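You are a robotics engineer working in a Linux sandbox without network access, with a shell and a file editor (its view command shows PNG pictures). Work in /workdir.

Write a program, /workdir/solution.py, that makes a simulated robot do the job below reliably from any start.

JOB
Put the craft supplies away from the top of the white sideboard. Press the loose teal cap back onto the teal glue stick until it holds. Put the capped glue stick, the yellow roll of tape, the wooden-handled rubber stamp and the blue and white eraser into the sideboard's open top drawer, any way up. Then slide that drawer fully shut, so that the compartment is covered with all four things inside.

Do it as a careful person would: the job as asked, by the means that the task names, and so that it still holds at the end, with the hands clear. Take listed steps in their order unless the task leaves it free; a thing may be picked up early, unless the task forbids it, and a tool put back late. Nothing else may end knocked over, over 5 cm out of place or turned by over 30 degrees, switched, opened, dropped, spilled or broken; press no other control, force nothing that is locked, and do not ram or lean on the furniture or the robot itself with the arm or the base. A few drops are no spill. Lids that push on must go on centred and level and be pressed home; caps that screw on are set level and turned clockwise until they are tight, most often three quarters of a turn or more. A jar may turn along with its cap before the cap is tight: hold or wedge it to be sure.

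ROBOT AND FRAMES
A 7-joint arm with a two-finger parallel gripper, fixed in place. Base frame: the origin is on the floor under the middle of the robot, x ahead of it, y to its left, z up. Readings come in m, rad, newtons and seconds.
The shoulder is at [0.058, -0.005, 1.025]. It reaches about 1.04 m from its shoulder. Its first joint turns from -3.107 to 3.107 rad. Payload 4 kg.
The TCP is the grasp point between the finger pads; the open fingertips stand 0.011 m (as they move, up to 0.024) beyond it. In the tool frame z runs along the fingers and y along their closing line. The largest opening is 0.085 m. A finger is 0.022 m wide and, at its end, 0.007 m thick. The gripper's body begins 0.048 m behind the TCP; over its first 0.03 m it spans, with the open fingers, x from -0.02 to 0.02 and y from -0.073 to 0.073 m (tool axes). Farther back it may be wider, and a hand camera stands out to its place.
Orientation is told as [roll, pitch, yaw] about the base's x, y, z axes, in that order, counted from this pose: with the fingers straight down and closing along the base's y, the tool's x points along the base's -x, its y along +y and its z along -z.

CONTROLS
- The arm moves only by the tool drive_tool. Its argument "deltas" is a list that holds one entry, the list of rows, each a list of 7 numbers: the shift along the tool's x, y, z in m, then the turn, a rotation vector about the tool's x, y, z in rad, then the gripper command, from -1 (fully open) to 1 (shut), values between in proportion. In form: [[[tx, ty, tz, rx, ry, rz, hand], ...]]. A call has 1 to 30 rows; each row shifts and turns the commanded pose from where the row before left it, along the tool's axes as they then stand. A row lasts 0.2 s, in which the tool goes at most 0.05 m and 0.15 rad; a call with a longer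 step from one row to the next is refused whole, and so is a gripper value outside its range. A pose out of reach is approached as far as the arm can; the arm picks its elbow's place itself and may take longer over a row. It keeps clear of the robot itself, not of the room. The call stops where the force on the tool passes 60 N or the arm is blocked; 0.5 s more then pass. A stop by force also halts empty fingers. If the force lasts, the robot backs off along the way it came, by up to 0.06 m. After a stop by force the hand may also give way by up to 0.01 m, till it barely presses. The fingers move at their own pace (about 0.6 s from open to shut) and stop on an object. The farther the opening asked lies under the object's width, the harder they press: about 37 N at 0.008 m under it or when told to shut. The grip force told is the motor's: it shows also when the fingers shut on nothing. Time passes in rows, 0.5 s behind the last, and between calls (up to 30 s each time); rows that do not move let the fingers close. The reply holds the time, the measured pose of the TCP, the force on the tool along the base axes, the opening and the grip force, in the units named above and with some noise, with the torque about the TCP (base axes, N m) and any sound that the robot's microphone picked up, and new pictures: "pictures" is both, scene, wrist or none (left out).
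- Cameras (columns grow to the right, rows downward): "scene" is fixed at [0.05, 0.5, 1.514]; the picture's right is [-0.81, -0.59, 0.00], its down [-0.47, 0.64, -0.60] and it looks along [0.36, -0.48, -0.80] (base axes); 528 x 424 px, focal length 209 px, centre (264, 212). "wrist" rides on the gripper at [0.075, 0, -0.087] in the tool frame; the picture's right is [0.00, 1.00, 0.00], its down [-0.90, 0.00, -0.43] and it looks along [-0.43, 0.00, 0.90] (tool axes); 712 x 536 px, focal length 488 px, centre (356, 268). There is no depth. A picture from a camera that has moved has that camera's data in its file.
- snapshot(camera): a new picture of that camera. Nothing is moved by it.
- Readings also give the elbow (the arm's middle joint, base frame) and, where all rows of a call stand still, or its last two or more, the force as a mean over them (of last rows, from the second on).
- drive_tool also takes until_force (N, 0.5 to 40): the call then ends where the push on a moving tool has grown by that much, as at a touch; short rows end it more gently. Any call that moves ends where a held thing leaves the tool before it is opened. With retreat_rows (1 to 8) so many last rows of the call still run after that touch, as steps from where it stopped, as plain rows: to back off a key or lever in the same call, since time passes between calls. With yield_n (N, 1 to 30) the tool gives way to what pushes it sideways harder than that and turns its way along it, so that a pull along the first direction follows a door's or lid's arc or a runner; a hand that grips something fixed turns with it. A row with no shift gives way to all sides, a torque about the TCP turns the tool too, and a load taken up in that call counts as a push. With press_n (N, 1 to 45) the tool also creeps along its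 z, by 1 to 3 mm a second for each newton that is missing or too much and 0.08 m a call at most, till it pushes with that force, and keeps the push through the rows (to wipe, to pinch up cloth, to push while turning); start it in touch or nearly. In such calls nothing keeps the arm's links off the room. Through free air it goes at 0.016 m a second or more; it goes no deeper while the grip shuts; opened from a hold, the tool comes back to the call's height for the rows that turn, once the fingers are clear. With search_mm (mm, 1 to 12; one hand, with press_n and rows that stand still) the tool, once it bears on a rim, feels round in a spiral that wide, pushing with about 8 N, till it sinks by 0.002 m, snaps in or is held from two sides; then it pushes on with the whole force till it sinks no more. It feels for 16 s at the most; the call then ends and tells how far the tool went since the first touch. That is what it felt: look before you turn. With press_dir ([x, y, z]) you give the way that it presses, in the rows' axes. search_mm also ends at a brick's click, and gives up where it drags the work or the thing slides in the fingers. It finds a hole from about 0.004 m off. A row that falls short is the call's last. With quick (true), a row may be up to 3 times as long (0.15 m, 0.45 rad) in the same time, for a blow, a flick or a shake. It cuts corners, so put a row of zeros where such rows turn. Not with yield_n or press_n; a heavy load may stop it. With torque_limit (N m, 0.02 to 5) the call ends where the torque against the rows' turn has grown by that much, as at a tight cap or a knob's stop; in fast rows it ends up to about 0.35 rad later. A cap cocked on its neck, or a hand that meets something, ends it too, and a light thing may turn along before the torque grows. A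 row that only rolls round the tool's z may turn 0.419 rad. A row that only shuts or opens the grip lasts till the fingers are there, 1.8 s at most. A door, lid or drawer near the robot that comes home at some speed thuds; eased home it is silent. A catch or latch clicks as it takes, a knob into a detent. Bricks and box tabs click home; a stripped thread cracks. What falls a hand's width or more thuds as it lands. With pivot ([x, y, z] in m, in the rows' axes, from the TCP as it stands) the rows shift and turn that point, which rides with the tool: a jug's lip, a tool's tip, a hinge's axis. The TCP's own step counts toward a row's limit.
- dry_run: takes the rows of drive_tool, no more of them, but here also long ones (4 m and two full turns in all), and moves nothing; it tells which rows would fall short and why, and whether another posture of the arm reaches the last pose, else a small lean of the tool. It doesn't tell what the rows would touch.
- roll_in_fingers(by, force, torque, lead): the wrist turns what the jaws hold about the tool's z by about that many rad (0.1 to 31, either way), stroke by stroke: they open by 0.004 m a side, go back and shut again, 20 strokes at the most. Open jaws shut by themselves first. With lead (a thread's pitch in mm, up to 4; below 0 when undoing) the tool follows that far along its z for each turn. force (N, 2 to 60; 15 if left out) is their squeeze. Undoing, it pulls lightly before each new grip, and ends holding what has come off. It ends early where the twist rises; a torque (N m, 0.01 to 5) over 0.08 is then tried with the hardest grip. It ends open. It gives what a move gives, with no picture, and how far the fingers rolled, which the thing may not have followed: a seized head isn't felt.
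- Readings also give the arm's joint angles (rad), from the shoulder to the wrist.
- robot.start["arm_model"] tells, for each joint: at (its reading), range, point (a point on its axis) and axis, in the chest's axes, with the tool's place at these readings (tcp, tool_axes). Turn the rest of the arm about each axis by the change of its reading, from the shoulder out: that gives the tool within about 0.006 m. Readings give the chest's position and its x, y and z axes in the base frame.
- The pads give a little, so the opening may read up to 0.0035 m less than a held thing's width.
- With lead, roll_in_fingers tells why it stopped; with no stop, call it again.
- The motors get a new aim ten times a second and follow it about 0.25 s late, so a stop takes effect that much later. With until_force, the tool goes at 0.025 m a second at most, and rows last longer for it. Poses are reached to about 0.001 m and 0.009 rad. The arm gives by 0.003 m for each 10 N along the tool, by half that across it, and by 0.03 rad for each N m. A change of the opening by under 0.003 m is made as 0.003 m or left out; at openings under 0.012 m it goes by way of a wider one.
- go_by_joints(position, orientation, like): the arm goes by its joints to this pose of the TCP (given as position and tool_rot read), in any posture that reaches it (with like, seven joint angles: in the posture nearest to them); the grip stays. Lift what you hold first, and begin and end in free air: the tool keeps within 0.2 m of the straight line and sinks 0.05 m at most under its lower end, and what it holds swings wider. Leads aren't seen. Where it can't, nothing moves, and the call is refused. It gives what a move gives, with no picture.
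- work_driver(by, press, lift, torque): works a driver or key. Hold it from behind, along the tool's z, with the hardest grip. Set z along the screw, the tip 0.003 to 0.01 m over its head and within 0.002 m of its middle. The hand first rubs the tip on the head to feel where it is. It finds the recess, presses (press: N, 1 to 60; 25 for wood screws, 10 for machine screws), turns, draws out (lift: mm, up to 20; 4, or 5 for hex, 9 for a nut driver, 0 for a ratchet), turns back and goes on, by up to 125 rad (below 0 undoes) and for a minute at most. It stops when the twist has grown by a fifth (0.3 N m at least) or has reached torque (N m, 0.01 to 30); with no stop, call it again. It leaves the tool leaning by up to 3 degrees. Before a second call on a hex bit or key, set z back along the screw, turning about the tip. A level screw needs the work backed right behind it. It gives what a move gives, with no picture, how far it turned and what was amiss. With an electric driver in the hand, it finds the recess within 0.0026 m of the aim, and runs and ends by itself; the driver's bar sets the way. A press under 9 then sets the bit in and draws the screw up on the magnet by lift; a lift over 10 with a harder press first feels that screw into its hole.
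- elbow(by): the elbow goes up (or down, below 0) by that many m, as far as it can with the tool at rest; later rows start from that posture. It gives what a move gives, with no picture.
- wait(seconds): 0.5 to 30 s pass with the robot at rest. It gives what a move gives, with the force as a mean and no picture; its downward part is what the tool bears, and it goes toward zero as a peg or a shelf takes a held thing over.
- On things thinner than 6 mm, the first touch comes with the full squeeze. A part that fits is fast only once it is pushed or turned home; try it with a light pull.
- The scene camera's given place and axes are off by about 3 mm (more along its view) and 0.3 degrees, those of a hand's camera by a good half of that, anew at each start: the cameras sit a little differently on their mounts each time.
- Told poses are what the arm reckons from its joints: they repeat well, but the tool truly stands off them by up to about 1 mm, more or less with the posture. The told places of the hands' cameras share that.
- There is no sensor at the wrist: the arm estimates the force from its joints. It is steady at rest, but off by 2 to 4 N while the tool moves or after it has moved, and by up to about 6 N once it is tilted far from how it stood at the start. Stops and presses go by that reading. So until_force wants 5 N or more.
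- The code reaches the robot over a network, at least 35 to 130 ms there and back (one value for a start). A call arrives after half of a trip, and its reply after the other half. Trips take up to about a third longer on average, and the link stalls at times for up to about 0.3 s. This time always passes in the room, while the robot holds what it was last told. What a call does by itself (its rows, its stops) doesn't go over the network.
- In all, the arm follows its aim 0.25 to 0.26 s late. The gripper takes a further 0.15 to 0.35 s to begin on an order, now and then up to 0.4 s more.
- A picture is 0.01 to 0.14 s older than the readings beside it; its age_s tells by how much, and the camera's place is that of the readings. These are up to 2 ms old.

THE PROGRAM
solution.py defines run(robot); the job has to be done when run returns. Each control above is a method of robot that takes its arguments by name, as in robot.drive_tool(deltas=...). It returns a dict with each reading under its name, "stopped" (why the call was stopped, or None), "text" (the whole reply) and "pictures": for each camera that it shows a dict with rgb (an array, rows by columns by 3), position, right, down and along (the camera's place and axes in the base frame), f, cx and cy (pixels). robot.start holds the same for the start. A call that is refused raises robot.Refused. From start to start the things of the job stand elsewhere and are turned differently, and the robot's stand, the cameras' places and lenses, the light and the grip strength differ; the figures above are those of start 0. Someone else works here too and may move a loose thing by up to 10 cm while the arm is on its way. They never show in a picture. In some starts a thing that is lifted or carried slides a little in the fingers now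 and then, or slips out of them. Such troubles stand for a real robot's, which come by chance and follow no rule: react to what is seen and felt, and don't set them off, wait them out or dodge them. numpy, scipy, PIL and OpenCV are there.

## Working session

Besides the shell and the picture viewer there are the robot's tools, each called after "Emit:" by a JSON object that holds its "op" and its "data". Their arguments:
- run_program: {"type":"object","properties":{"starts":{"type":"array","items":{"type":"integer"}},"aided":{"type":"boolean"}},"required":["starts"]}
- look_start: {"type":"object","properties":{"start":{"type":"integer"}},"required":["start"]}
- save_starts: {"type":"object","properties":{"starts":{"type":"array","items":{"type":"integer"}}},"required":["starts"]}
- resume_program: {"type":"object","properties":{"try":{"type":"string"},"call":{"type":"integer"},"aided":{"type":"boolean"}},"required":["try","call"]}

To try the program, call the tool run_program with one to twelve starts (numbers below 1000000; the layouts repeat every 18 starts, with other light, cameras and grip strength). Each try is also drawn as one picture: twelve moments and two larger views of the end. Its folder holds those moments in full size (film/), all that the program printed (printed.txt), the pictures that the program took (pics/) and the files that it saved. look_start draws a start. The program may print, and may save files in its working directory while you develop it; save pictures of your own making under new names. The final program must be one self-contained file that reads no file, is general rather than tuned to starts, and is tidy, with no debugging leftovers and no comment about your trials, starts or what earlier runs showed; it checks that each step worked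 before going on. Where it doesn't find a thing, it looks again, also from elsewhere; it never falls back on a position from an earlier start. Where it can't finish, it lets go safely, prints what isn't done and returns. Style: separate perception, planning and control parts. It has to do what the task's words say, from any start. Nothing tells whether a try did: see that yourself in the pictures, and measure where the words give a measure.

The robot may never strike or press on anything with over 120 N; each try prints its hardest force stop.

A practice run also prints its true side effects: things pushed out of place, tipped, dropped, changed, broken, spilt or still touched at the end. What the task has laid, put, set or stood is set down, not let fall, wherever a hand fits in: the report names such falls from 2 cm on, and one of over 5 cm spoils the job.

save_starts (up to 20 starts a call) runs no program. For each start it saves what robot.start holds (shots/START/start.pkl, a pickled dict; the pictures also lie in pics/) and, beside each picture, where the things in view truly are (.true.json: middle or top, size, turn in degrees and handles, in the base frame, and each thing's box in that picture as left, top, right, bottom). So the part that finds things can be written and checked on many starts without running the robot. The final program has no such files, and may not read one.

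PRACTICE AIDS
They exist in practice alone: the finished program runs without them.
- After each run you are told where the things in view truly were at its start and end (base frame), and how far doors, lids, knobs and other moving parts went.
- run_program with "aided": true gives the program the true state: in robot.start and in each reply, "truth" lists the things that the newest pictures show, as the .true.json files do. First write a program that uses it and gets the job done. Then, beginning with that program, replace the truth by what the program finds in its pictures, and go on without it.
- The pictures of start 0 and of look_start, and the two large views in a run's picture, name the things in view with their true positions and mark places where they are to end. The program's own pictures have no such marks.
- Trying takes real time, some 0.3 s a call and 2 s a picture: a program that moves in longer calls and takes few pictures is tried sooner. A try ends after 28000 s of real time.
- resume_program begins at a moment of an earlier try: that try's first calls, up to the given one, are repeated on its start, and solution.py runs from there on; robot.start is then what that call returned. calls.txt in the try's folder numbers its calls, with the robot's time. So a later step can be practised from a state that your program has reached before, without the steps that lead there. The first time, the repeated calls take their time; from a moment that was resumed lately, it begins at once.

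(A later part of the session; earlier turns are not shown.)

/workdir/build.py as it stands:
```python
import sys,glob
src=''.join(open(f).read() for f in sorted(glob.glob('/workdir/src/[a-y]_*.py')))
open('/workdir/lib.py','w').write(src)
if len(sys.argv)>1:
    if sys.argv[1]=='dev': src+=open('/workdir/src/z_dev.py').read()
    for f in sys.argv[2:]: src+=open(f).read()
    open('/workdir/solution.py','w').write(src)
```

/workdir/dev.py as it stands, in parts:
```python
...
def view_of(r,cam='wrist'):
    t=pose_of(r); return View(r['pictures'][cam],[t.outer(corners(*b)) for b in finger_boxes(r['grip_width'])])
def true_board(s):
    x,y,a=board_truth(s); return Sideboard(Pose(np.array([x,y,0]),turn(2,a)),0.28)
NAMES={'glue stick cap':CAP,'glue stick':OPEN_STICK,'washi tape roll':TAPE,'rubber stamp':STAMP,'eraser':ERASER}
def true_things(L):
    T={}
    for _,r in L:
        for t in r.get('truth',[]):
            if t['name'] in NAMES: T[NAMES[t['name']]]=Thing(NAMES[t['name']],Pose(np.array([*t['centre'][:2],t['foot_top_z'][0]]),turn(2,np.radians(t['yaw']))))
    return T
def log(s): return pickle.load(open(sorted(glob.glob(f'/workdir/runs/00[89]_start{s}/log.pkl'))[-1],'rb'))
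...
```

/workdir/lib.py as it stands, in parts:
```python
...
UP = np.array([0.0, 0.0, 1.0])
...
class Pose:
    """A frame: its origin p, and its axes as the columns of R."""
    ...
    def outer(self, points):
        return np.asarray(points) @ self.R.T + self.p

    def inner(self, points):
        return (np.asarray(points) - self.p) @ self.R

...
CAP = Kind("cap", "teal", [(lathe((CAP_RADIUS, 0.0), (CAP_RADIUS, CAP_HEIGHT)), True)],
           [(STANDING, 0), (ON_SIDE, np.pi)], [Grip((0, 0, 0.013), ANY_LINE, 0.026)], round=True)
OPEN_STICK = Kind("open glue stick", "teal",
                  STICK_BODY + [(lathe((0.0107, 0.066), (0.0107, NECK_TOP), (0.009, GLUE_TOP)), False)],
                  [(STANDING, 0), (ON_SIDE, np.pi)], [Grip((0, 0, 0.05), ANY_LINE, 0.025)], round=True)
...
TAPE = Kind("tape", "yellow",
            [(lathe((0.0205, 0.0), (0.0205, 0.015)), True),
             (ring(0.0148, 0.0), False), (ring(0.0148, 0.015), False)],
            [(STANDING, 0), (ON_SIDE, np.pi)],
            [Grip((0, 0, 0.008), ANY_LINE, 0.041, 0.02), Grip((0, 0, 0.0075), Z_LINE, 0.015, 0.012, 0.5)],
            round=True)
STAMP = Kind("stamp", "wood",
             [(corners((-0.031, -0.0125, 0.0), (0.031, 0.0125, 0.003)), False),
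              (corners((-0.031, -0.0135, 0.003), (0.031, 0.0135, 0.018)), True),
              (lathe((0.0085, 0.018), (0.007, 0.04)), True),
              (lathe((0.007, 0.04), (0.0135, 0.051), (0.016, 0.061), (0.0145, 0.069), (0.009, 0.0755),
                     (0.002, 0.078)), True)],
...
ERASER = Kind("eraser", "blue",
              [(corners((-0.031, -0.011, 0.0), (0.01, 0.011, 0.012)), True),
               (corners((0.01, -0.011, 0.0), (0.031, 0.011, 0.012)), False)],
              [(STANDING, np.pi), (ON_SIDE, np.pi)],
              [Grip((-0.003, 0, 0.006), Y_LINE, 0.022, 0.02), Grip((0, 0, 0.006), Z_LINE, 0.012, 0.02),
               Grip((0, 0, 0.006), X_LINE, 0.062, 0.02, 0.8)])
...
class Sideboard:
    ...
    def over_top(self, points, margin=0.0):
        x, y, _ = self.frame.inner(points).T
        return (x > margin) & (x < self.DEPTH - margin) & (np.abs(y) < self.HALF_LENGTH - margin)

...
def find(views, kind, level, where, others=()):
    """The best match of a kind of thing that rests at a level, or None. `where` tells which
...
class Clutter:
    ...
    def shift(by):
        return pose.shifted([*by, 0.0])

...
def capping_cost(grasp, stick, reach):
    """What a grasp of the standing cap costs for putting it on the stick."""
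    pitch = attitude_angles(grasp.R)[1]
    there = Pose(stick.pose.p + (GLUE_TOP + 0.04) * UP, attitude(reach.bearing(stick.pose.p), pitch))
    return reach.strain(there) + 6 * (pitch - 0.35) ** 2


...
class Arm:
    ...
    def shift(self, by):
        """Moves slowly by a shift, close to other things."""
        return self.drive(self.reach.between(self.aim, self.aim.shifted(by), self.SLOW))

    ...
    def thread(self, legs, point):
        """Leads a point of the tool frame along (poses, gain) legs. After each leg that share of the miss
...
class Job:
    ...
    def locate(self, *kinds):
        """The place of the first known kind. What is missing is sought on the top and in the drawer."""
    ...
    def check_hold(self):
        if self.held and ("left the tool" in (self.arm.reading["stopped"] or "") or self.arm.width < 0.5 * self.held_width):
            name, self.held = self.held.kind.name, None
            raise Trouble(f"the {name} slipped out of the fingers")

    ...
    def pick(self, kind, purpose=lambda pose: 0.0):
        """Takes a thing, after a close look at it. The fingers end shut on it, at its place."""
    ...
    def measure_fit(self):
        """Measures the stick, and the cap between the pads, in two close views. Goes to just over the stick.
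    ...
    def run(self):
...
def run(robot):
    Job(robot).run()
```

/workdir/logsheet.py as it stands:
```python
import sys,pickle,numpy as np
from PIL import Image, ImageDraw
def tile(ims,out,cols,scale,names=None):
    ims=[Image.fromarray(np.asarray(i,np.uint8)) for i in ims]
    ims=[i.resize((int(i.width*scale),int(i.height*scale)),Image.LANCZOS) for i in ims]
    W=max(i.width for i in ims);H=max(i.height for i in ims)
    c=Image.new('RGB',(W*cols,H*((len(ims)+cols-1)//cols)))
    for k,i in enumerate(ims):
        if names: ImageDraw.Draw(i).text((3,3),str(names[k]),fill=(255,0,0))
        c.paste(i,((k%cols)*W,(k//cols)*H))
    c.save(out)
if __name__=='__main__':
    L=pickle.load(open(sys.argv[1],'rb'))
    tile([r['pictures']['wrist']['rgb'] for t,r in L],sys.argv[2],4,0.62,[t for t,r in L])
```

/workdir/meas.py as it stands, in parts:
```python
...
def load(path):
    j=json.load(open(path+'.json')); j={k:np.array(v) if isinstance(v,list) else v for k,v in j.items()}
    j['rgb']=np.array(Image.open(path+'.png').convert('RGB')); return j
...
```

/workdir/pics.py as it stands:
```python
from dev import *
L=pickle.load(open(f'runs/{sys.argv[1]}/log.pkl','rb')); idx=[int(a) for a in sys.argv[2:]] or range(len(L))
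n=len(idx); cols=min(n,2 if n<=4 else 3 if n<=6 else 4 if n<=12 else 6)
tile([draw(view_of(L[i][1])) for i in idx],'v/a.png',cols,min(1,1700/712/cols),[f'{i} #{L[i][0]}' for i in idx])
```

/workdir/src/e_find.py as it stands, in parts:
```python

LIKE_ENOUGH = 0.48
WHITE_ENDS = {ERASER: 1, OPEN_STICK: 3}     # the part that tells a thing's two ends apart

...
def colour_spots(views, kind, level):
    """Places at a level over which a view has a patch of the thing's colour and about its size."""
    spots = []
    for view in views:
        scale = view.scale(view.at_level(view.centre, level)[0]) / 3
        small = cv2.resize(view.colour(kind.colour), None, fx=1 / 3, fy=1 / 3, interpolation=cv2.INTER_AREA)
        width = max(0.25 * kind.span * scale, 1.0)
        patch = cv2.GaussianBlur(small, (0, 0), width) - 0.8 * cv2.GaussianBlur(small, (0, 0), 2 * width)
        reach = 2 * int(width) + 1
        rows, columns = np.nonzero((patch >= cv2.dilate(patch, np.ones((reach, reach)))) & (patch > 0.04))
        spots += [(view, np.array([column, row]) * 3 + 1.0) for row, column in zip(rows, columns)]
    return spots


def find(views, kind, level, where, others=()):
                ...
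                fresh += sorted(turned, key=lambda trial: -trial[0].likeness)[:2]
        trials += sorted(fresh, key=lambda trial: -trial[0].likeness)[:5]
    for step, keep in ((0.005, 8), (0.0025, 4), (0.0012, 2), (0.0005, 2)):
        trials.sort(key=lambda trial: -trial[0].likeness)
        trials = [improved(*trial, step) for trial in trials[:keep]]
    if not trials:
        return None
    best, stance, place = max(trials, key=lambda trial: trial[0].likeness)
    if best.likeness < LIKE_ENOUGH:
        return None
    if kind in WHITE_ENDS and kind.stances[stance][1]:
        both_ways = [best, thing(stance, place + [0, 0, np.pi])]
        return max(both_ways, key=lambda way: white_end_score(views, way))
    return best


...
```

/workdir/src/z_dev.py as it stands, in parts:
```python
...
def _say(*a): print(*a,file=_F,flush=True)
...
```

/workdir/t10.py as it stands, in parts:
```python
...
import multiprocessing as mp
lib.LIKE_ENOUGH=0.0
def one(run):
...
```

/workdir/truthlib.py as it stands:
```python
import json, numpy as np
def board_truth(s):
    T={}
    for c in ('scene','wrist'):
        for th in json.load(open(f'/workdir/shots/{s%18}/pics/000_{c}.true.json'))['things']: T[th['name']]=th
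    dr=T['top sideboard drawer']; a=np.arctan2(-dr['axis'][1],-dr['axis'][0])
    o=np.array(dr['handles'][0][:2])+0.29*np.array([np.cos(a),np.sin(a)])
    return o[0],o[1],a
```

View /workdir/v/a.png

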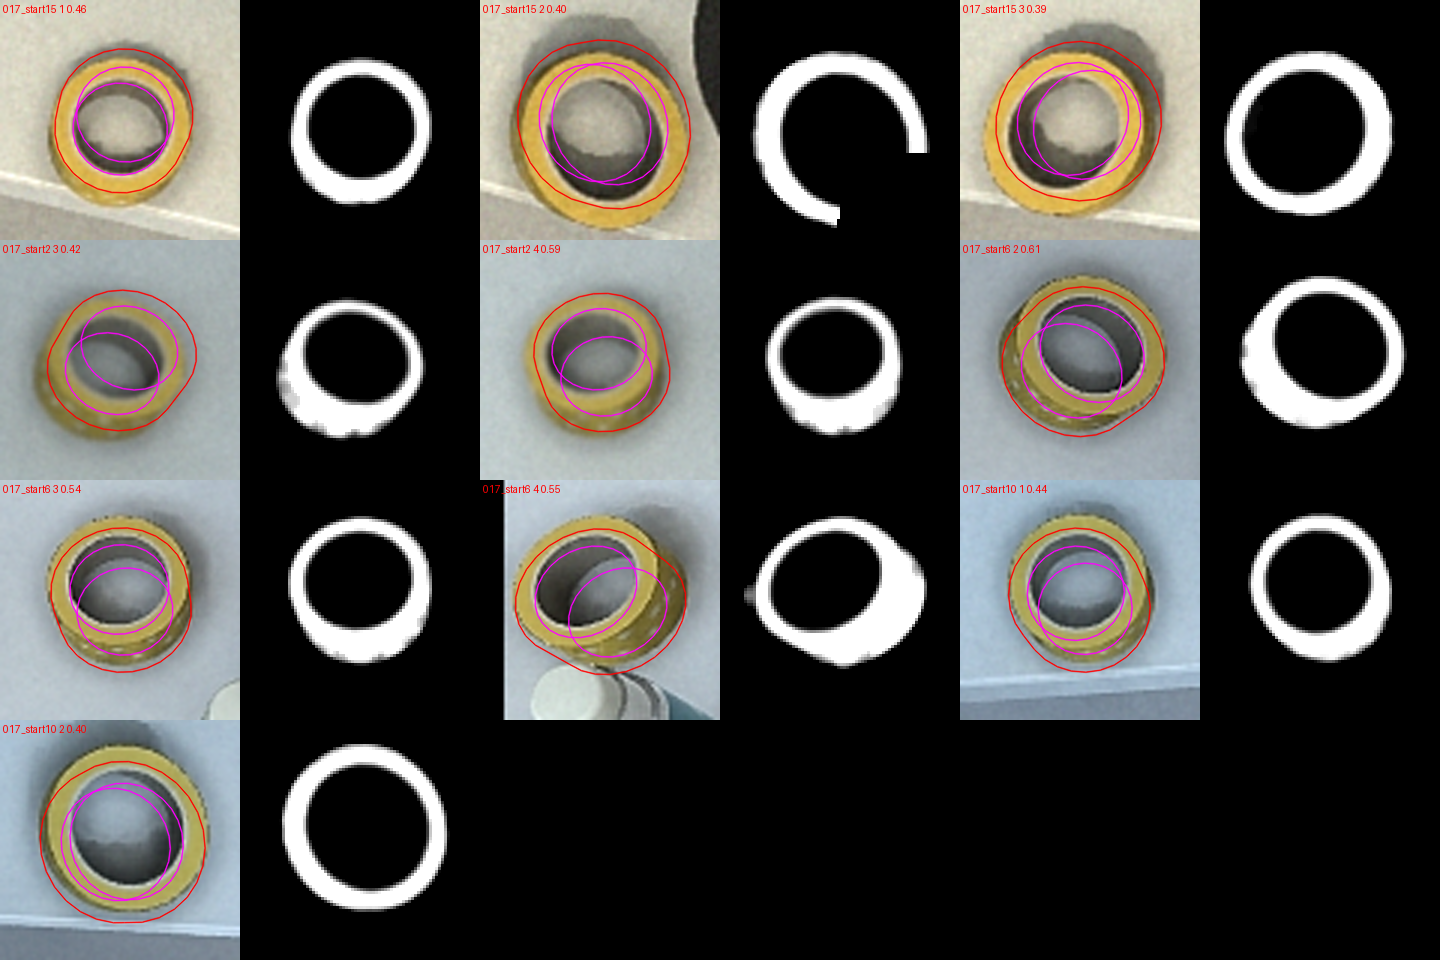

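```bash
cd /workdir; python - <<'E'
import re
p='src/e_find.py'; s=open(p).read()
s=s.replace('''LIKE_ENOUGH = 0.48
''','''LIKE_ENOUGH = {"teal": 0.48, "yellow": 0.46, "blue": 0.45, "wood": 0.66}     # much else is wooden, too
''')
s=s.replace('''        width = max(0.25 * kind.span * scale, 1.0)
''','''        if kind is TAPE:
            hole = 2 * int(0.022 * scale) + 1
            small = cv2.morphologyEx(small, cv2.MORPH_CLOSE, cv2.getStructuringElement(cv2.MORPH_ELLIPSE, (hole, hole)))
        width = max(0.25 * kind.span * scale, 1.0)
''')
s=s.replace("best.likeness < LIKE_ENOUGH:","best.likeness < LIKE_ENOUGH[kind.colour]:")
open(p,'w').write(s)
s=open('t10.py').read().replace("lib.LIKE_ENOUGH=0.0","lib.LIKE_ENOUGH={k:0 for k in lib.LIKE_ENOUGH}")
open('t10.py','w').write(s)
E
python build.py; ls runs | tr '\n' ' '; time python t10.py 017_start15 017_start2 017_start6 017_start10
```

```text
002_start1 003_start2 004_start2 005_start2 006_start2 007_start2 008_start0 008_start1 008_start3 008_start4 008_start5 008_start6 008_start7 008_start8 008_start9 009_start0 010_start0 011_start0 012_start1 012_start2 012_start3 012_start4 012_start5 012_start6 013_start1 013_start2 014_start1 014_start2 015_start1 015_start2 016_start1 016_start2 017_start10 017_start15 017_start2 017_start6 017_start15 open 0.61(3)/- tape 0.77(4)/0.21 stam 0.87(5)/0.40[0.09 0.3 ] eras 0.73(4)/0.21 cap 0.82(4)/- | drawer glue 0.68/0.00 cap 0.45/0.00 tape 0.72/0.00 stam 0.91/0.38 eras 0.69/0.00
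017_start2 open 0.54(4)/- tape 0.70(4)/0.22 stam 0.84(4)/0.50[0.09 0.32] eras 0.63(4)/0.14 cap 0.76(5)/- | drawer glue 0.66/0.00 cap 0.48/0.00 tape 0.74/0.00 stam 0.86/0.47 eras 0.65/0.00
017_start6 open 0.75(4)/- stam 0.83(3)/0.43[0.09 0.3 ] eras 0.71(3)/0.10 tape 0.83(3)/0.22 cap 0.84(2)/- | drawer glue 0.74/0.00 cap 0.50/0.00 tape 0.79/0.00 stam 0.90/0.49 eras 0.77/0.00
017_start10 open 0.78(5)/0.12 tape 0.79(4)/0.36[ 0.08 -0.36] stam 0.87(4)/0.59[0.25 0.47] eras 0.75(4)/0.07 cap 0.83(5)/0.14 | drawer glue 0.74/0.00 cap 0.55/0.00 tape 0.79/0.00 stam 0.90/0.41 eras 0.76/0.00
real	0m10.034s
user	0m14.360s
sys	0m0.497s
```

```bash
cd /workdir; cat > t12.py <<'E'
# false matches in single wrist views
from dev import *
import multiprocessing as mp
TH=dict(lib.LIKE_ENOUGH); lib.LIKE_ENOUGH={k:0 for k in TH}
def one(run):
    L=pickle.load(open(f'runs/{run}/log.pkl','rb')); s=int(run.split('start')[1])%18; b=true_board(s); out=[run]
    for i in range(1,len(L)):
        v=view_of(L[i][1]); T=true_things(L[:i+1]); C={NAMES[t['name']]:np.array(t['centre']) for _,r in L[:i+1] for t in r.get('truth',[]) if t['name'] in NAMES}
        for k in (CAP,OPEN_STICK,TAPE,STAMP,ERASER):
            mine=[C[j] for j in C if j.colour==k.colour]
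            far=lambda p:b.over_top(p,-0.02) and all(np.linalg.norm(np.cross(p-v.camera.p,(m-v.camera.p)/np.linalg.norm(m-v.camera.p)))>0.07 for m in mine)
            f=find([v],k,0.8,far)
            if f and f.likeness>TH[k.colour]-0.12: out.append(f"{i}:{k.name[:4]} {f.likeness:.2f}{np.round(b.frame.inner(f.middle)[:2],2)}")
    return ' '.join(out)
with mp.Pool(2) as p:
    for o in p.imap(one,sys.argv[1:]): print(o)
E
time python t12.py 017_start15 017_start2 017_start6 017_start10
```

```text
017_start15 3:tape 0.47[ 0.07 -0.32] 11:tape 0.45[ 0.06 -0.32] 13:tape 0.40[0.3  0.55] 14:stam 0.61[-0.01  0.25] 17:tape 0.35[ 0.12 -0.34]
017_start2 3:tape 0.47[ 0.08 -0.31] 12:tape 0.46[ 0.07 -0.32]
017_start6 3:tape 0.48[ 0.09 -0.32] 12:tape 0.36[ 0.13 -0.35]
017_start10 1:tape 0.57[ 0.08 -0.36] 2:stam 0.59[0.25 0.47] 3:tape 0.44[ 0.07 -0.32] 8:stam 0.64[-0.01  0.19] 9:tape 0.53[ 0.1  -0.35]
real	0m7.507s
user	0m12.831s
sys	0m0.174s
```

```bash
cd /workdir; for k in tape stamp eraser cap "open glue stick" "glue stick"; do echo "$k: $(grep -h "^=find <$k \[" runs/01[27]_start*/trace.txt | grep -o 'L0\.[0-9]*' | sort | tr -d L | tr '\n' ' ')"; done; python pics.py 017_start10 1 8 9 3
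```

```text
tape: 0.62 0.67 0.69 0.69 0.70 0.72 0.72 0.72 0.73 0.73 0.73 0.74 0.74 0.74 0.74 0.74 0.75 0.75 0.76 0.77 0.77 0.77 0.78 0.78 0.78 0.79 0.79 0.79 0.79 0.79 0.80 0.80 0.80 0.80 0.80 0.81 0.82 0.83 
stamp: 0.58 0.59 0.69 0.69 0.73 0.83 0.83 0.84 0.84 0.84 0.84 0.84 0.85 0.86 0.86 0.87 0.87 0.87 0.87 0.88 0.88 0.88 0.89 0.89 0.89 0.90 0.90 0.91 0.91 0.91 0.91 0.91 0.91 0.92 0.92 0.93 0.93 0.93 0.94 0.94 
eraser: 0.43 0.48 0.56 0.58 0.61 0.63 0.64 0.65 0.65 0.67 0.67 0.67 0.67 0.69 0.69 0.69 0.70 0.71 0.71 0.71 0.71 0.71 0.72 0.72 0.72 0.72 0.73 0.73 0.73 0.74 0.74 0.74 0.74 0.75 0.75 0.75 0.75 0.75 0.76 0.77 0.78 0.81 0.82 
cap: 0.76 0.77 0.79 0.79 0.79 0.82 0.82 0.82 0.82 0.83 0.83 0.84 0.84 0.84 0.84 0.84 0.84 0.88 0.88 0.89 0.90 0.91 0.91 0.91 0.92 0.93 
open glue stick: 0.50 0.53 0.54 0.54 0.59 0.60 0.60 0.61 0.62 0.67 0.68 0.69 0.69 0.69 0.69 0.71 0.73 0.75 0.75 0.75 0.75 0.75 0.76 0.78 0.78 0.83 
glue stick: 0.66 0.66 0.66 0.67 0.68 0.68 0.69 0.70 0.74 0.74 0.74 0.74 
```

View /workdir/v/a.png

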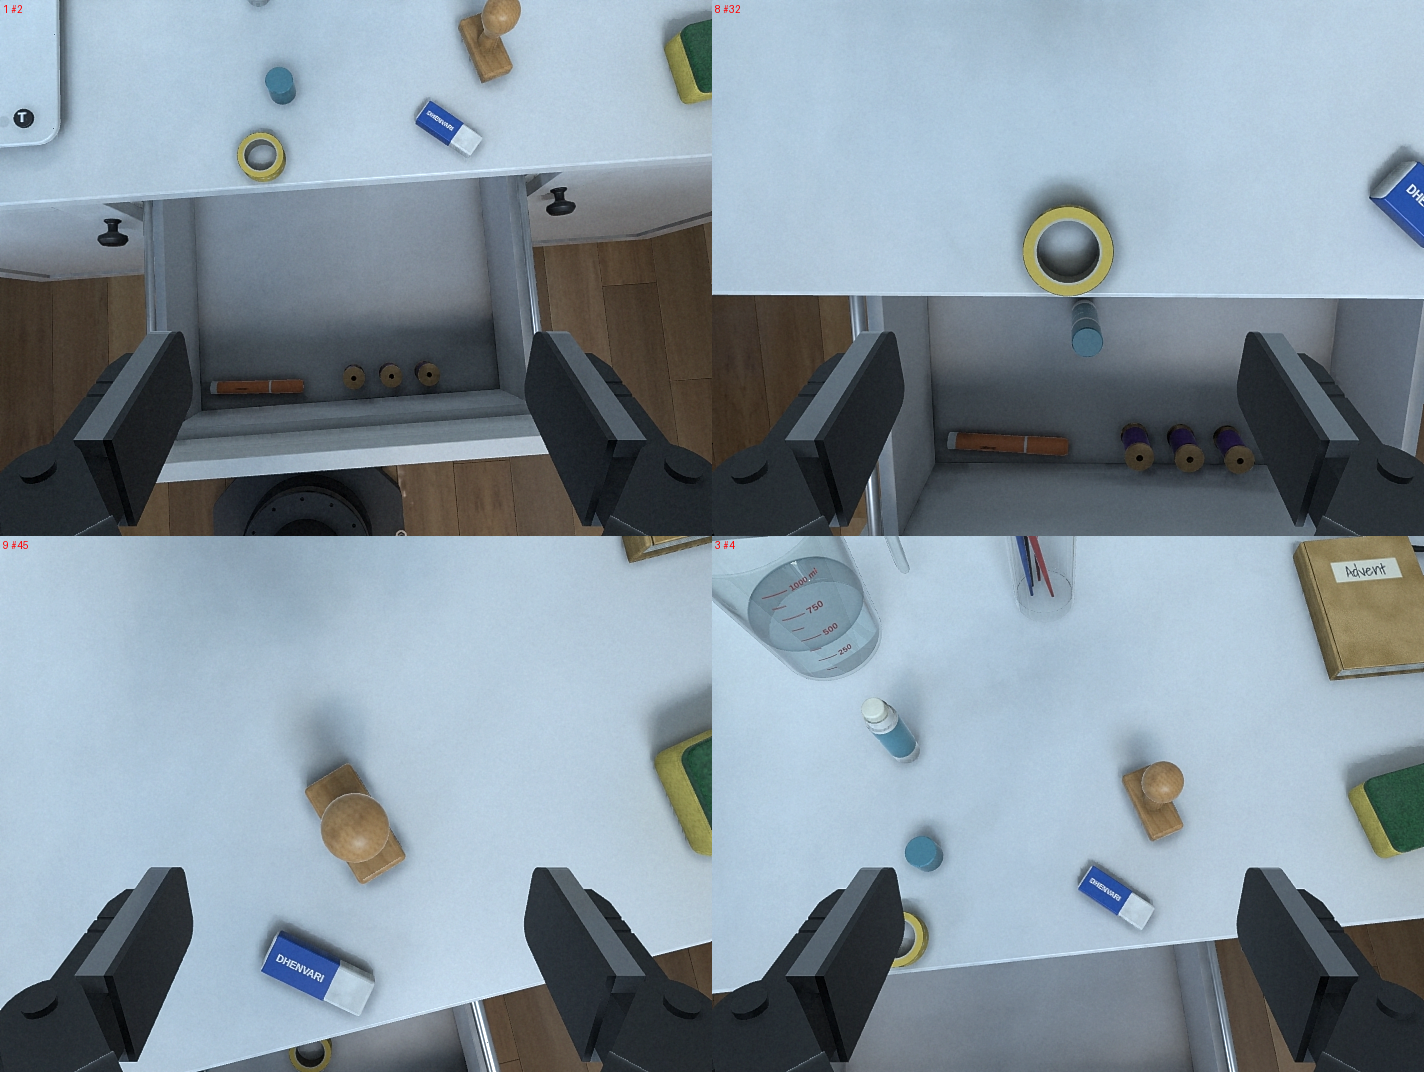

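```bash
cd /workdir; sed -i 's/"yellow": 0.46, "blue": 0.45, "wood": 0.66}     # much else is wooden, too/"yellow": 0.58, "blue": 0.45, "wood": 0.7}/' src/e_find.py; awk '/^>cap_stick/,/^>stow/' runs/017_start2/trace.txt | sed -E 's/ q\[[^]]*\]//' | cut -c1-170 | head -80; cat x_hook.py
```

```text
>cap_stick _
>locate _ open glue stick
=locate <open glue stick [0.6839, 0.2409, 0.8418] up1.00 L0.54>
>pick _ cap _
>locate _ cap
=locate <cap [0.7272, 0.1609, 0.812] up1.00 L0.76>
>choose_grasp _ <cap [0.7272, 0.1609, 0.812] up1.00 L0.76> _
=plan_grasps [<grasp <[0.7252, 0.1555, 0.8289] [1.22, 0.35, 0.0]> 0.026 0.052> <grasp <[0.7252, 0.1575, 0.8286] [1.05, 0.25, 0.0]> 0.026 0.052> ..]
=can_do True
=choose_grasp <grasp <[0.7252, 0.1555, 0.8289] [1.22, 0.35, 0.0]> 0.026 0.052>
  #7 17 t30.8 p[0.7201, 0.1416, 0.937] w0.0851 F[-0.78, -0.06, 1.17]   g0.1 PIC5
>refresh _ _ cap
=find <cap [0.7282, 0.1558, 0.812] up1.00 L0.88>
=find None
=find None
=find <eraser [0.7189, 0.0908, 0.806] up1.00 L0.69>
=refresh <cap [0.7282, 0.1558, 0.812] up1.00 L0.88>
>choose_grasp _ <cap [0.7282, 0.1558, 0.812] up1.00 L0.88> _
=plan_grasps [<grasp <[0.7263, 0.1503, 0.8289] [1.22, 0.35, 0.0]> 0.026 0.052> <grasp <[0.7269, 0.152, 0.8286] [1.22, 0.25, -0.0]> 0.026 0.052> ..]
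=can_do True
=choose_grasp <grasp <[0.7263, 0.1503, 0.8289] [1.22, 0.35, 0.0]> 0.026 0.052>
  #9 5 t33.9 p[0.7219, 0.1362, 0.9368] w0.0519 F[-2.05, -0.23, 0.31]   g0.1 
  #10 5 t35.5 p[0.7246, 0.1437, 0.8834] w0.0519 F[-1.14, -1.94, -0.8]   g0.0 
  #11 11 t38.3 p[0.7274, 0.1515, 0.8299] w0.0519 F[0.4, -0.8, -0.4] until_force=8   g0.1 
  #12 5 t40.6 p[0.7277, 0.1508, 0.8301] w0.0253 F[0.54, -0.36, -0.35]   g22.7 
>measure_fit _
>locate _ open glue stick
=locate <open glue stick [0.6839, 0.2409, 0.8418] up1.00 L0.54>
  #13 14 t44.0 p[0.6734, 0.1887, 0.9283] w0.0253 F[-0.08, -0.38, -0.27]   g22.6 PIC6
  #14 9 t46.4 p[0.6409, 0.2726, 0.9281] w0.0253 F[0.77, -0.53, -0.21]   g23.4 PIC7
=fit_rims [<[0.6837, 0.2379, 0.8] [0.0, -0.0, 3.14]> 0.5116]
=fit_rims [<[0.6832, 0.2379, 0.8] [0.0, -0.0, 3.14]> 0.5264]
=fit_held_cap <[-0.0066, -0.0002, 0.0304] [1.24, 0.12, -0.35]>
  #15 7 t49.8 p[0.6804, 0.237, 0.9314] w0.0253 F[-0.03, -1.55, -1.48]   g22.9 
=measure_fit [arr [0.6835, 0.2379, 0.8757]]
  #16 7 t51.8 p[0.6738, 0.2342, 0.9175] w0.0253 F[1.25, -0.68, -1.74]   g22.9 
  #17 4 t53.1 p[0.672, 0.2331, 0.9132] w0.0253 F[2.42, -0.79, -2.29]   g23.0 
  #18 5 t54.7 p[0.6721, 0.2336, 0.9067] w0.0253 F[0.69, -0.36, -0.2]   g22.6 
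  #19 5 t56.2 p[0.6716, 0.2328, 0.9045] w0.0253 F[0.02, 0.84, -0.81]   g23.2 
  #20 4 t57.6 p[0.6746, 0.2343, 0.9048] w0.0253 F[-0.82, 1.0, -1.11]   g22.6 
  #21 6 t59.4 p[0.681, 0.2366, 0.9047] w0.0253 F[0.79, -0.89, 4.17]   g23.2 
note thread False [2.2 0.7 4.1]
  #22 4 t60.7 p[0.6804, 0.2366, 0.9337] w0.0253 F[-1.6, 0.1, -2.5]   g22.7 
>measure_fit _
>locate _ open glue stick
=locate <open glue stick [0.6835, 0.2379, 0.8418] up1.00 L0.54>
  #23 7 t62.7 p[0.6406, 0.2695, 0.9286] w0.0253 F[0.69, -0.84, -0.61]   g22.6 PIC8
  #24 9 t65.1 p[0.6732, 0.1856, 0.9292] w0.0253 F[0.23, -0.57, -0.9]   g22.5 PIC9
=fit_rims [<[0.6841, 0.2386, 0.8] [0.0, -0.0, 3.14]> 0.5452]
=fit_rims [<[0.6848, 0.2386, 0.8] [0.0, -0.0, 3.14]> 0.5282]
=fit_held_cap <[-0.0065, -0.0003, 0.0294] [1.25, 0.13, -0.36]>
  #25 7 t68.4 p[0.6807, 0.2375, 0.9301] w0.0253 F[0.07, -1.04, -1.64]   g22.7 
=measure_fit [arr [0.6844, 0.2386, 0.8755]]
  #26 7 t70.4 p[0.6745, 0.2344, 0.9165] w0.0253 F[-1.73, 0.94, -1.06]   g22.7 
  #27 4 t71.7 p[0.6743, 0.2341, 0.9119] w0.0253 F[-0.04, -0.27, -1.53]   g22.9 
  #28 5 t73.3 p[0.6736, 0.2337, 0.9057] w0.0253 F[0.45, -0.24, -0.5]   g23.1 
  #29 5 t74.9 p[0.6724, 0.2329, 0.9034] w0.0253 F[1.62, 0.16, -0.74]   g22.5 
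  #30 4 t76.2 p[0.6758, 0.2345, 0.9035] w0.0253 F[1.25, -0.45, -1.29]   g22.8 
  #31 6 t78.0 p[0.6815, 0.2367, 0.9014] w0.0253 F[-0.41, -0.58, -2.0]   g22.8 
  #32 4 t79.3 p[0.6799, 0.2358, 0.8999] w0.0253 F[0.56, -1.25, -1.79]   g22.5 
note thread True [-0.1 -0.3  0.5]
>press_cap _ [0.6844, 0.2386, 0.8755]
  #33 5 t81.1 p[0.6816, 0.2367, 0.8955] w0.0253 F[0.1, -0.6, 0.7] until_force=18 STOP: the force on the tool changed by as much as was asked; the commanded  HEARD:snap g2
  #34 2 t82.0 p[0.6801, 0.2365, 0.91] w0.0253 F[-0.5, 0.0, -2.7]   g23.2 
=press_cap True
>stow _ glue stick

def _seat(self,tool,foot,rim):
    arm=self.arm; ey=tool[:,1]; ex=np.cross(UP,ey); E=np.array([ex,ey,UP])
    rel=lambda: np.round(E@(arm.pose.outer(foot)-rim)*1e3,1)
    yaw,pitch,roll=attitude_angles(tool)
    def at(th,dx,z,off):
        R=attitude(yaw,pitch+th,roll); return Pose(rim+off-dx*1e-3*ex+z*1e-3*UP-R@foot,R)
    T=0.22
    for e in [(0,0),(1.,0),(-1.,0),(0,.9),(0,-.9),(.6,.6),(-.6,-.6),(.6,-.6),(-.6,.6),(0,0)]:
        off=(e[0]*ex+e[1]*ey)*1e-3; bias=np.zeros(3)
        self.travel(at(T,0,24,off))
        out=[]
        for leg,gain in (([(T,0,19),(T,0,15),(T,0,12)],1),([(T,0,10),(T,0,8.5)],.5),([(T,0,6),(T,0,4),(T,0,3)],.5),([(T,1.8,2.8),(T,1.8,1.5),(T,1.8,.3)],.3),([(T,0,.2),(T,-2,0)],0),
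                    ([(T,-2,-1),(.7*T,-2,-1.8),(.4*T,-2,-2.5),(0,-1.8,-3.5)],0),([(0,-.8,-4.5),(0,0,-5.5)],0)):
            arm.drive([at(*w,off-bias) for w in leg],2 if gain else 1); out.append(rel())
            bias=bias+gain*(arm.pose.outer(foot)-at(*leg[-1],off).outer(foot))
        f=arm.force
        arm.drive([at(0,0,z,off-bias) for z in (-3,0,3,6,10,16,24)],0)
        self.check_hold()
        new=self.measure_stick(tool)
        _say('hook',e,*out[2:],'IN' if out[-1][2]<-3.5 else 'OUT',np.round(f[2]),'moved',None if new is None else np.round(E@(new-rim)*1e3,1))
        if new is None: break
        rim=new
    raise SystemExit
Job.seat_cap=_seat
_run2=run
def run(robot):
    try: _run2(robot)
    except SystemExit: pass
```

```bash
cd /workdir; cat > x_hook.py <<'E'

def _hook(tool, foot, rim, LEAN, steps):
    outward = np.cross(UP, tool[:, 1])
    def pose(lean, out, up):
        axes = Rotation.from_rotvec(LEAN * lean * tool[:, 1]).as_matrix() @ tool
        return Pose(rim + (out * outward + up * UP) / 1000 - axes @ foot, axes)
    legs = [([(0.3, -0.5, 22), (0.7, -0.5, 20), (1, -0.5, 18), (1, -0.5, 15), (1, -0.5, 12)], 1.0),
            ([(1, -0.5, 10), (1, -0.5, 8.5)], 0.5)]+steps
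    return [([pose(*step) for step in s], gain) for s, gain in legs]
_A=(0.22,[([(1, -0.5, 6), (1, -0.6, 4), (1, -0.7, 2.6)], 0.5),
            ([(1, -1.2, 1.6), (1, -1.8, 0.9), (1, -1.8, 0)], 0.3),
            ([(1, 0, -0.1), (1, 2, -0.3)], 0.0),
            ([(1, 2, -1.2), (0.7, 2, -2), (0.4, 2, -2.8), (0, 1.8, -3.8)], 0.0),
            ([(0, 0.8, -4.8), (0, 0, -5.8)], 0.0)])
_B=(0.25,[([(1, -0.5, 6), (1, -0.8, 4.5), (1, -1.2, 3.5)], 0.5),
            ([(1, -1.8, 2.4), (1, -1.8, 0.9), (1, -1.5, -0.8)], 0.3),
            ([(1, 0.2, -1.0), (1, 2, -1.2)], 0.0),
            ([(1, 2, -2), (0.7, 2, -2.6), (0.4, 2, -3.3), (0, 1.8, -4.2)], 0.0),
            ([(0, 0.8, -5), (0, 0, -5.8)], 0.0)])
_SETS=[('A',_A),('B',_B)]
_ERR=[(0,0,0),(0,0,1.2),(0,0,-1.2),(1,0,0),(-1,0,0),(0,.9,0),(0,-.9,0),(.7,0,1),(-.7,0,1),(.7,0,-1),(-.7,0,-1)]
def _cap(self):
    arm=self.arm
    stick = self.locate(OPEN_STICK)
    self.pick(CAP, lambda pose: capping_cost(pose, stick, self.reach))
    tool,rim=self.measure_fit()
    for e in _ERR:
        for name,(lean,steps) in _SETS:
            ey=tool[:,1]; E=np.array([np.cross(UP,ey),ey,UP]); foot=self.held.pose.p
            ok=arm.thread(_hook(tool,foot,rim+np.array(e)@E*1e-3,lean,steps),foot)
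            at=np.round(E@(arm.pose.outer(foot)-rim)*1e3,1)
            arm.shift(0.03*UP); self.check_hold()
            old=rim; tool,rim=self.measure_fit()
            _say('hook',name,e,'IN' if ok else 'OUT',at,'moved',np.round(E@(rim-old)*1e3,1),'cap',np.round(self.held.pose.p*1e3,1))
    raise SystemExit
Job.cap_stick=_cap
_run2=run
def run(robot):
    try: _run2(robot)
    except SystemExit: pass
E
python build.py dev x_hook.py
```

```text
(no output)
```

Emit:
{"op": "run_program", "data": {"starts": [10,15], "aided": true}}

```text
start 10: the program ran to its end; ended at 477 s after 249 calls; force stops 0; side effects: glue stick/cap is still touched; picture: runs/018_start10/film.png
truly, at the start (base frame, m): glue stick middle [0.071, 0.83, 0.842], turned -101.0 degrees; washi tape roll middle [0.067, 0.664, 0.807], turned 62.0 degrees; rubber stamp middle [0.284, 0.756, 0.839], turned 107.0 degrees; eraser middle [0.243, 0.679, 0.806], turned -40.0 degrees; top sideboard drawer middle [0.13, 0.518, 0.628], slid to 0.28 (shut 0.0, open 0.348)
truly, at the end (base frame, m): glue stick middle [0.072, 0.856, 0.842], turned -100.0 degrees; washi tape roll middle [0.067, 0.664, 0.807], turned 62.0 degrees; rubber stamp middle [0.284, 0.756, 0.839], turned 107.0 degrees; eraser middle [0.243, 0.679, 0.806], turned -40.0 degrees; top sideboard drawer middle [0.13, 0.518, 0.628], slid to 0.28 (shut 0.0, open 0.348); glue stick cap middle [0.072, 0.857, 0.914], turned 89.0 degrees; measuring jug middle [0.009, 0.968, 0.872], turned 30.0 degrees; tall glass middle [0.211, 0.986, 0.875], turned 90.0 degrees; water mister middle [-0.201, 1.008, 0.912], turned 0.0 degrees
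truly, parts that move: top sideboard drawer slides from 0 (shut) to 348 (open) mm: 280 at the start, 280 to 280 on the way, 280 at the end; kitchen scale tare button slides from 0 (shut) to 2 (open) mm: -0 at the start, -0 to -0 on the way, -0 at the end; Advent journal cover turns from 0 (shut) to 175 (open) degrees: -0 at the start, -0 to -0 on the way, -0 at the end; middle sideboard drawer slides from 0 (shut) to 348 (open) mm: 0 at the start, 0 to 0 on the way, 0 at the end

start 15: the program ran to its end; ended at 500 s after 257 calls; force stops 0; side effects: glue stick/cap is still touched; picture: runs/018_start15/film.png
truly, at the start (base frame, m): glue stick middle [0.271, -0.683, 0.842], turned -91.0 degrees; washi tape roll middle [0.334, -0.608, 0.807], turned 70.0 degrees; top sideboard drawer inside top [0.32, -0.53, 0.576], turned -180.0 degrees; rubber stamp middle [0.151, -0.741, 0.839], turned -55.0 degrees; eraser middle [0.035, -0.85, 0.806], turned -26.0 degrees; top sideboard drawer middle [0.32, -0.468, 0.628], slid to 0.28 (shut 0.0, open 0.348); sponge middle [-0.06, -0.678, 0.816]
truly, at the end (base frame, m): glue stick middle [0.271, -0.684, 0.842], turned -91.0 degrees; washi tape roll middle [0.334, -0.608, 0.807], turned 70.0 degrees; rubber stamp middle [0.151, -0.741, 0.839], turned -55.0 degrees; eraser middle [0.035, -0.85, 0.806], turned -26.0 degrees; top sideboard drawer middle [0.32, -0.468, 0.628], slid to 0.28 (shut 0.0, open 0.348); glue stick cap middle [0.27, -0.683, 0.913], turned -72.0 degrees; kitchen scale tare button middle [0.413, -0.662, 0.819], slid to -0.0 (shut 0.0, open 0.002); kitchen scale middle [0.468, -0.748, 0.809], turned -180.0 degrees; measuring jug middle [0.258, -0.918, 0.872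], turned -150.0 degrees; water mister middle [0.468, -0.958, 0.912], turned -180.0 degrees; tall glass middle [0.056, -0.936, 0.875], turned -90.0 degrees; sponge middle [-0.06, -0.678, 0.816]; Advent journal middle [-0.079, -0.888, 0.81], turned -180.0 degrees; Advent journal cover middle [-0.081, -0.888, 0.819], turned to -0.0 degrees (shut 0.0, open 175.0); thread spool middle [0.266, -0.383, 0.597], turned -176.0 degrees; thread spool middle [0.218, -0.381, 0.597], turned -178.0 degrees
truly, parts that move: top sideboard drawer slides from 0 (shut) to 348 (open) mm: 280 at the start, 280 to 280 on the way, 280 at the end; kitchen scale tare button slides from 0 (shut) to 2 (open) mm: -0 at the start, -0 to -0 on the way, -0 at the end; book press crank turns from 0 (shut) to 2520 (open) degrees: 0.1 at the start, 0.1 to 0.1 on the way, 0.1 at the end; book press platen slides from 0 (shut) to 56 (open) mm: 0 at the start, 0 to 0 on the way, 0 at the end; Advent journal cover turns from 0 (shut) to 175 (open) degrees: -0 at the start, -0 to -0 on the way, -0 at the end
```

```bash
cd /workdir; for s in 10 15; do grep ^hook runs/018_start$s/trace.txt | sort -s -k2,2; done; grep -h HEARD runs/018_start*/trace.txt | cut -c1-200
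```

```text
hook A (0, 0, 0) IN [ 0.3  0.4 -4.7] moved [0.2 0.  0.1] cap [-13.    1.2  28.5]
hook A (0, 0, 1.2) OUT [ 0.1 -0.1 -1.6] moved [3.6 0.1 0.1] cap [-13.4   1.2  28.3]
hook A (0, 0, -1.2) IN [-0.2 -0.3 -7.5] moved [ 1.   0.4 -0.6] cap [-13.5   1.2  28.4]
hook A (1, 0, 0) OUT [ 1.  -0.3 -2. ] moved [ 4.   0.7 -0.4] cap [-13.2   1.2  28.6]
hook A (-1, 0, 0) IN [-0.5  0.5 -5.6] moved [-0.2 -0.1 -0.3] cap [-13.2   1.2  28.6]
hook A (0, 0.9, 0) IN [ 0.1  0.7 -6.6] moved [2.7 0.5 0.1] cap [-13.3   1.2  28.8]
hook A (0, -0.9, 0) IN [ 0.3 -0.5 -5.6] moved [ 3.7 -0.6 -0. ] cap [-13.5   1.2  28.8]
hook A (0.7, 0, 1) OUT [ 0.7 -0.3 -2. ] moved [ 3.6  0.5 -0. ] cap [-13.1   1.2  29. ]
hook A (-0.7, 0, 1) OUT [-0.4 -0.1 -2. ] moved [ 3.9 -0.2 -0.4] cap [-13.9   1.2  29. ]
hook A (0.7, 0, -1) OUT [-0.7 -0.1  1. ] moved [ 0.4  0.2 -0. ] cap [-14.3   1.2  28.9]
hook A (-0.7, 0, -1) IN [-0.8  0.3 -6.8] moved [-0.3 -0.2  0.2] cap [-13.6   1.2  29.4]
hook B (0, 0, 0) IN [ 0.   0.3 -6. ] moved [-0.4 -0.1 -0.3] cap [-13.6   1.2  28.2]
hook B (0, 0, 1.2) IN [-0.   0.4 -4.5] moved [ 0.1 -0.1  1. ] cap [-13.5   1.2  28.3]
hook B (0, 0, -1.2) IN [ 0.3  0.1 -6.9] moved [ 0.2 -0.2  0.3] cap [-13.3   1.2  28.5]
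hook B (1, 0, 0) IN [ 0.9  0.4 -5.8] moved [ 0.5 -0.2  0. ] cap [-13.3   1.2  28.6]
hook B (-1, 0, 0) IN [-0.7 -0.  -5.6] moved [-0.1  0.1 -0. ] cap [-13.6   1.2  28.7]
hook B (0, 0.9, 0) IN [ 0.2  0.7 -5.5] moved [ 0.  -0.1  0.2] cap [-14.    1.2  28.6]
hook B (0, -0.9, 0) OUT [-1.3 -1.1  1.1] moved [-0.  -0.   0.2] cap [-13.6   1.1  28.9]
hook B (0.7, 0, 1) OUT [ 1.1 -0.  -1.9] moved [3.3 0.5 0.3] cap [-14.7   1.2  28.5]
hook B (-0.7, 0, 1) IN [-0.7  0.2 -4.8] moved [-0.4 -0.3 -0.2] cap [-13.9   1.2  29. ]
hook B (0.7, 0, -1) OUT [-0.   0.2  1.5] moved [0.7 0.3 0.3] cap [-14.1   1.2  29.1]
hook B (-0.7, 0, -1) IN [-0.1 -0.1 -6.7] moved [-0.3  0.1 -1.2] cap [-13.7   1.2  29.5]
hook A (0, 0, 0) IN [ 0.3 -0.5 -5.5] moved [0.  0.4 0.8] cap [-4.5 -0.9 28.5]
hook A (0, 0, 1.2) IN [ 0.2 -0.1 -4. ] moved [ 0.2 -0.3  0.5] cap [-3.7 -0.9 26.8]
hook A (0, 0, -1.2) IN [-0.3  0.6 -6.7] moved [0.5 0.2 0.9] cap [-3.5 -0.9 25.3]
hook A (1, 0, 0) IN [ 1.5  0.5 -5.5] moved [ 0.1  0.2 -0.2] cap [-3.5 -0.9 25.4]
hook A (-1, 0, 0) IN [-0.7 -0.6 -5.5] moved [ 0.3 -0.2 -0. ] cap [-3.4 -0.9 23.2]
hook A (0, 0.9, 0) IN [ 0.1  0.6 -5.7] moved [-0.1 -0.2 -0.1] cap [-3.5 -0.9 23.4]
hook A (0, -0.9, 0) IN [ 0.6 -1.3 -5.4] moved [0.7 0.3 0.5] cap [-3.5 -0.9 23.4]
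hook A (0.7, 0, 1) IN [ 0.2 -0.1 -4.8] moved [-0.1 -0.3 -0.5] cap [-3.6 -0.9 23.5]
hook A (-0.7, 0, 1) IN [-0.6  0.2 -4.4] moved [0.2 0.1 0.1] cap [-3.5 -0.9 23.5]
hook A (0.7, 0, -1) IN [ 0.1  0.2 -6.7] moved [ 0.2 -0.   0.5] cap [-3.6 -0.8 23.5]
hook A (-0.7, 0, -1) IN [-0.9  0.3 -7. ] moved [ 0.2  0.  -0.4] cap [-3.6 -0.9 23.6]
hook B (0, 0, 0) IN [ 0.5 -0.2 -5.5] moved [-0.1 -0.  -0.9] cap [-3.8 -0.9 27. ]
hook B (0, 0, 1.2) IN [ 0.5  0.3 -4.8] moved [ 0.2  0.2 -0.2] cap [-3.7 -0.9 26.9]
hook B (0, 0, -1.2) IN [ 0.3 -0.3 -7.1] moved [-0.1 -0.1 -0.7] cap [-3.5 -0.9 25.3]
hook B (1, 0, 0) IN [ 1.1  0.2 -5.6] moved [-0.1 -0.2  0.5] cap [-3.5 -0.9 23.2]
hook B (-1, 0, 0) IN [-1.  -0.4 -6.1] moved [0.1 0.4 0.2] cap [-3.4 -0.9 23.3]
hook B (0, 0.9, 0) IN [ 0.1  1.6 -5.3] moved [ 0.2 -0.3 -0.5] cap [-3.5 -0.9 23.4]
hook B (0, -0.9, 0) IN [ 0.  -1.2 -5.6] moved [0.1 0.2 0.4] cap [-3.5 -0.9 23.4]
hook B (0.7, 0, 1) IN [ 0.6  0.1 -4.2] moved [0.1 0.2 0.2] cap [-3.6 -0.9 23.5]
hook B (-0.7, 0, 1) IN [-0.2  0.9 -4. ] moved [ 0.   0.  -0.4] cap [-3.6 -0.9 23.5]
hook B (0.7, 0, -1) IN [ 0.8  0.3 -7.1] moved [-0.2 -0.  -0.2] cap [-3.5 -0.9 23.5]
hook B (-0.7, 0, -1) IN [-0.7  0.6 -6.5] moved [-1.2 -0.1  0.2] cap [-3.4 -0.9 23.5]
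```

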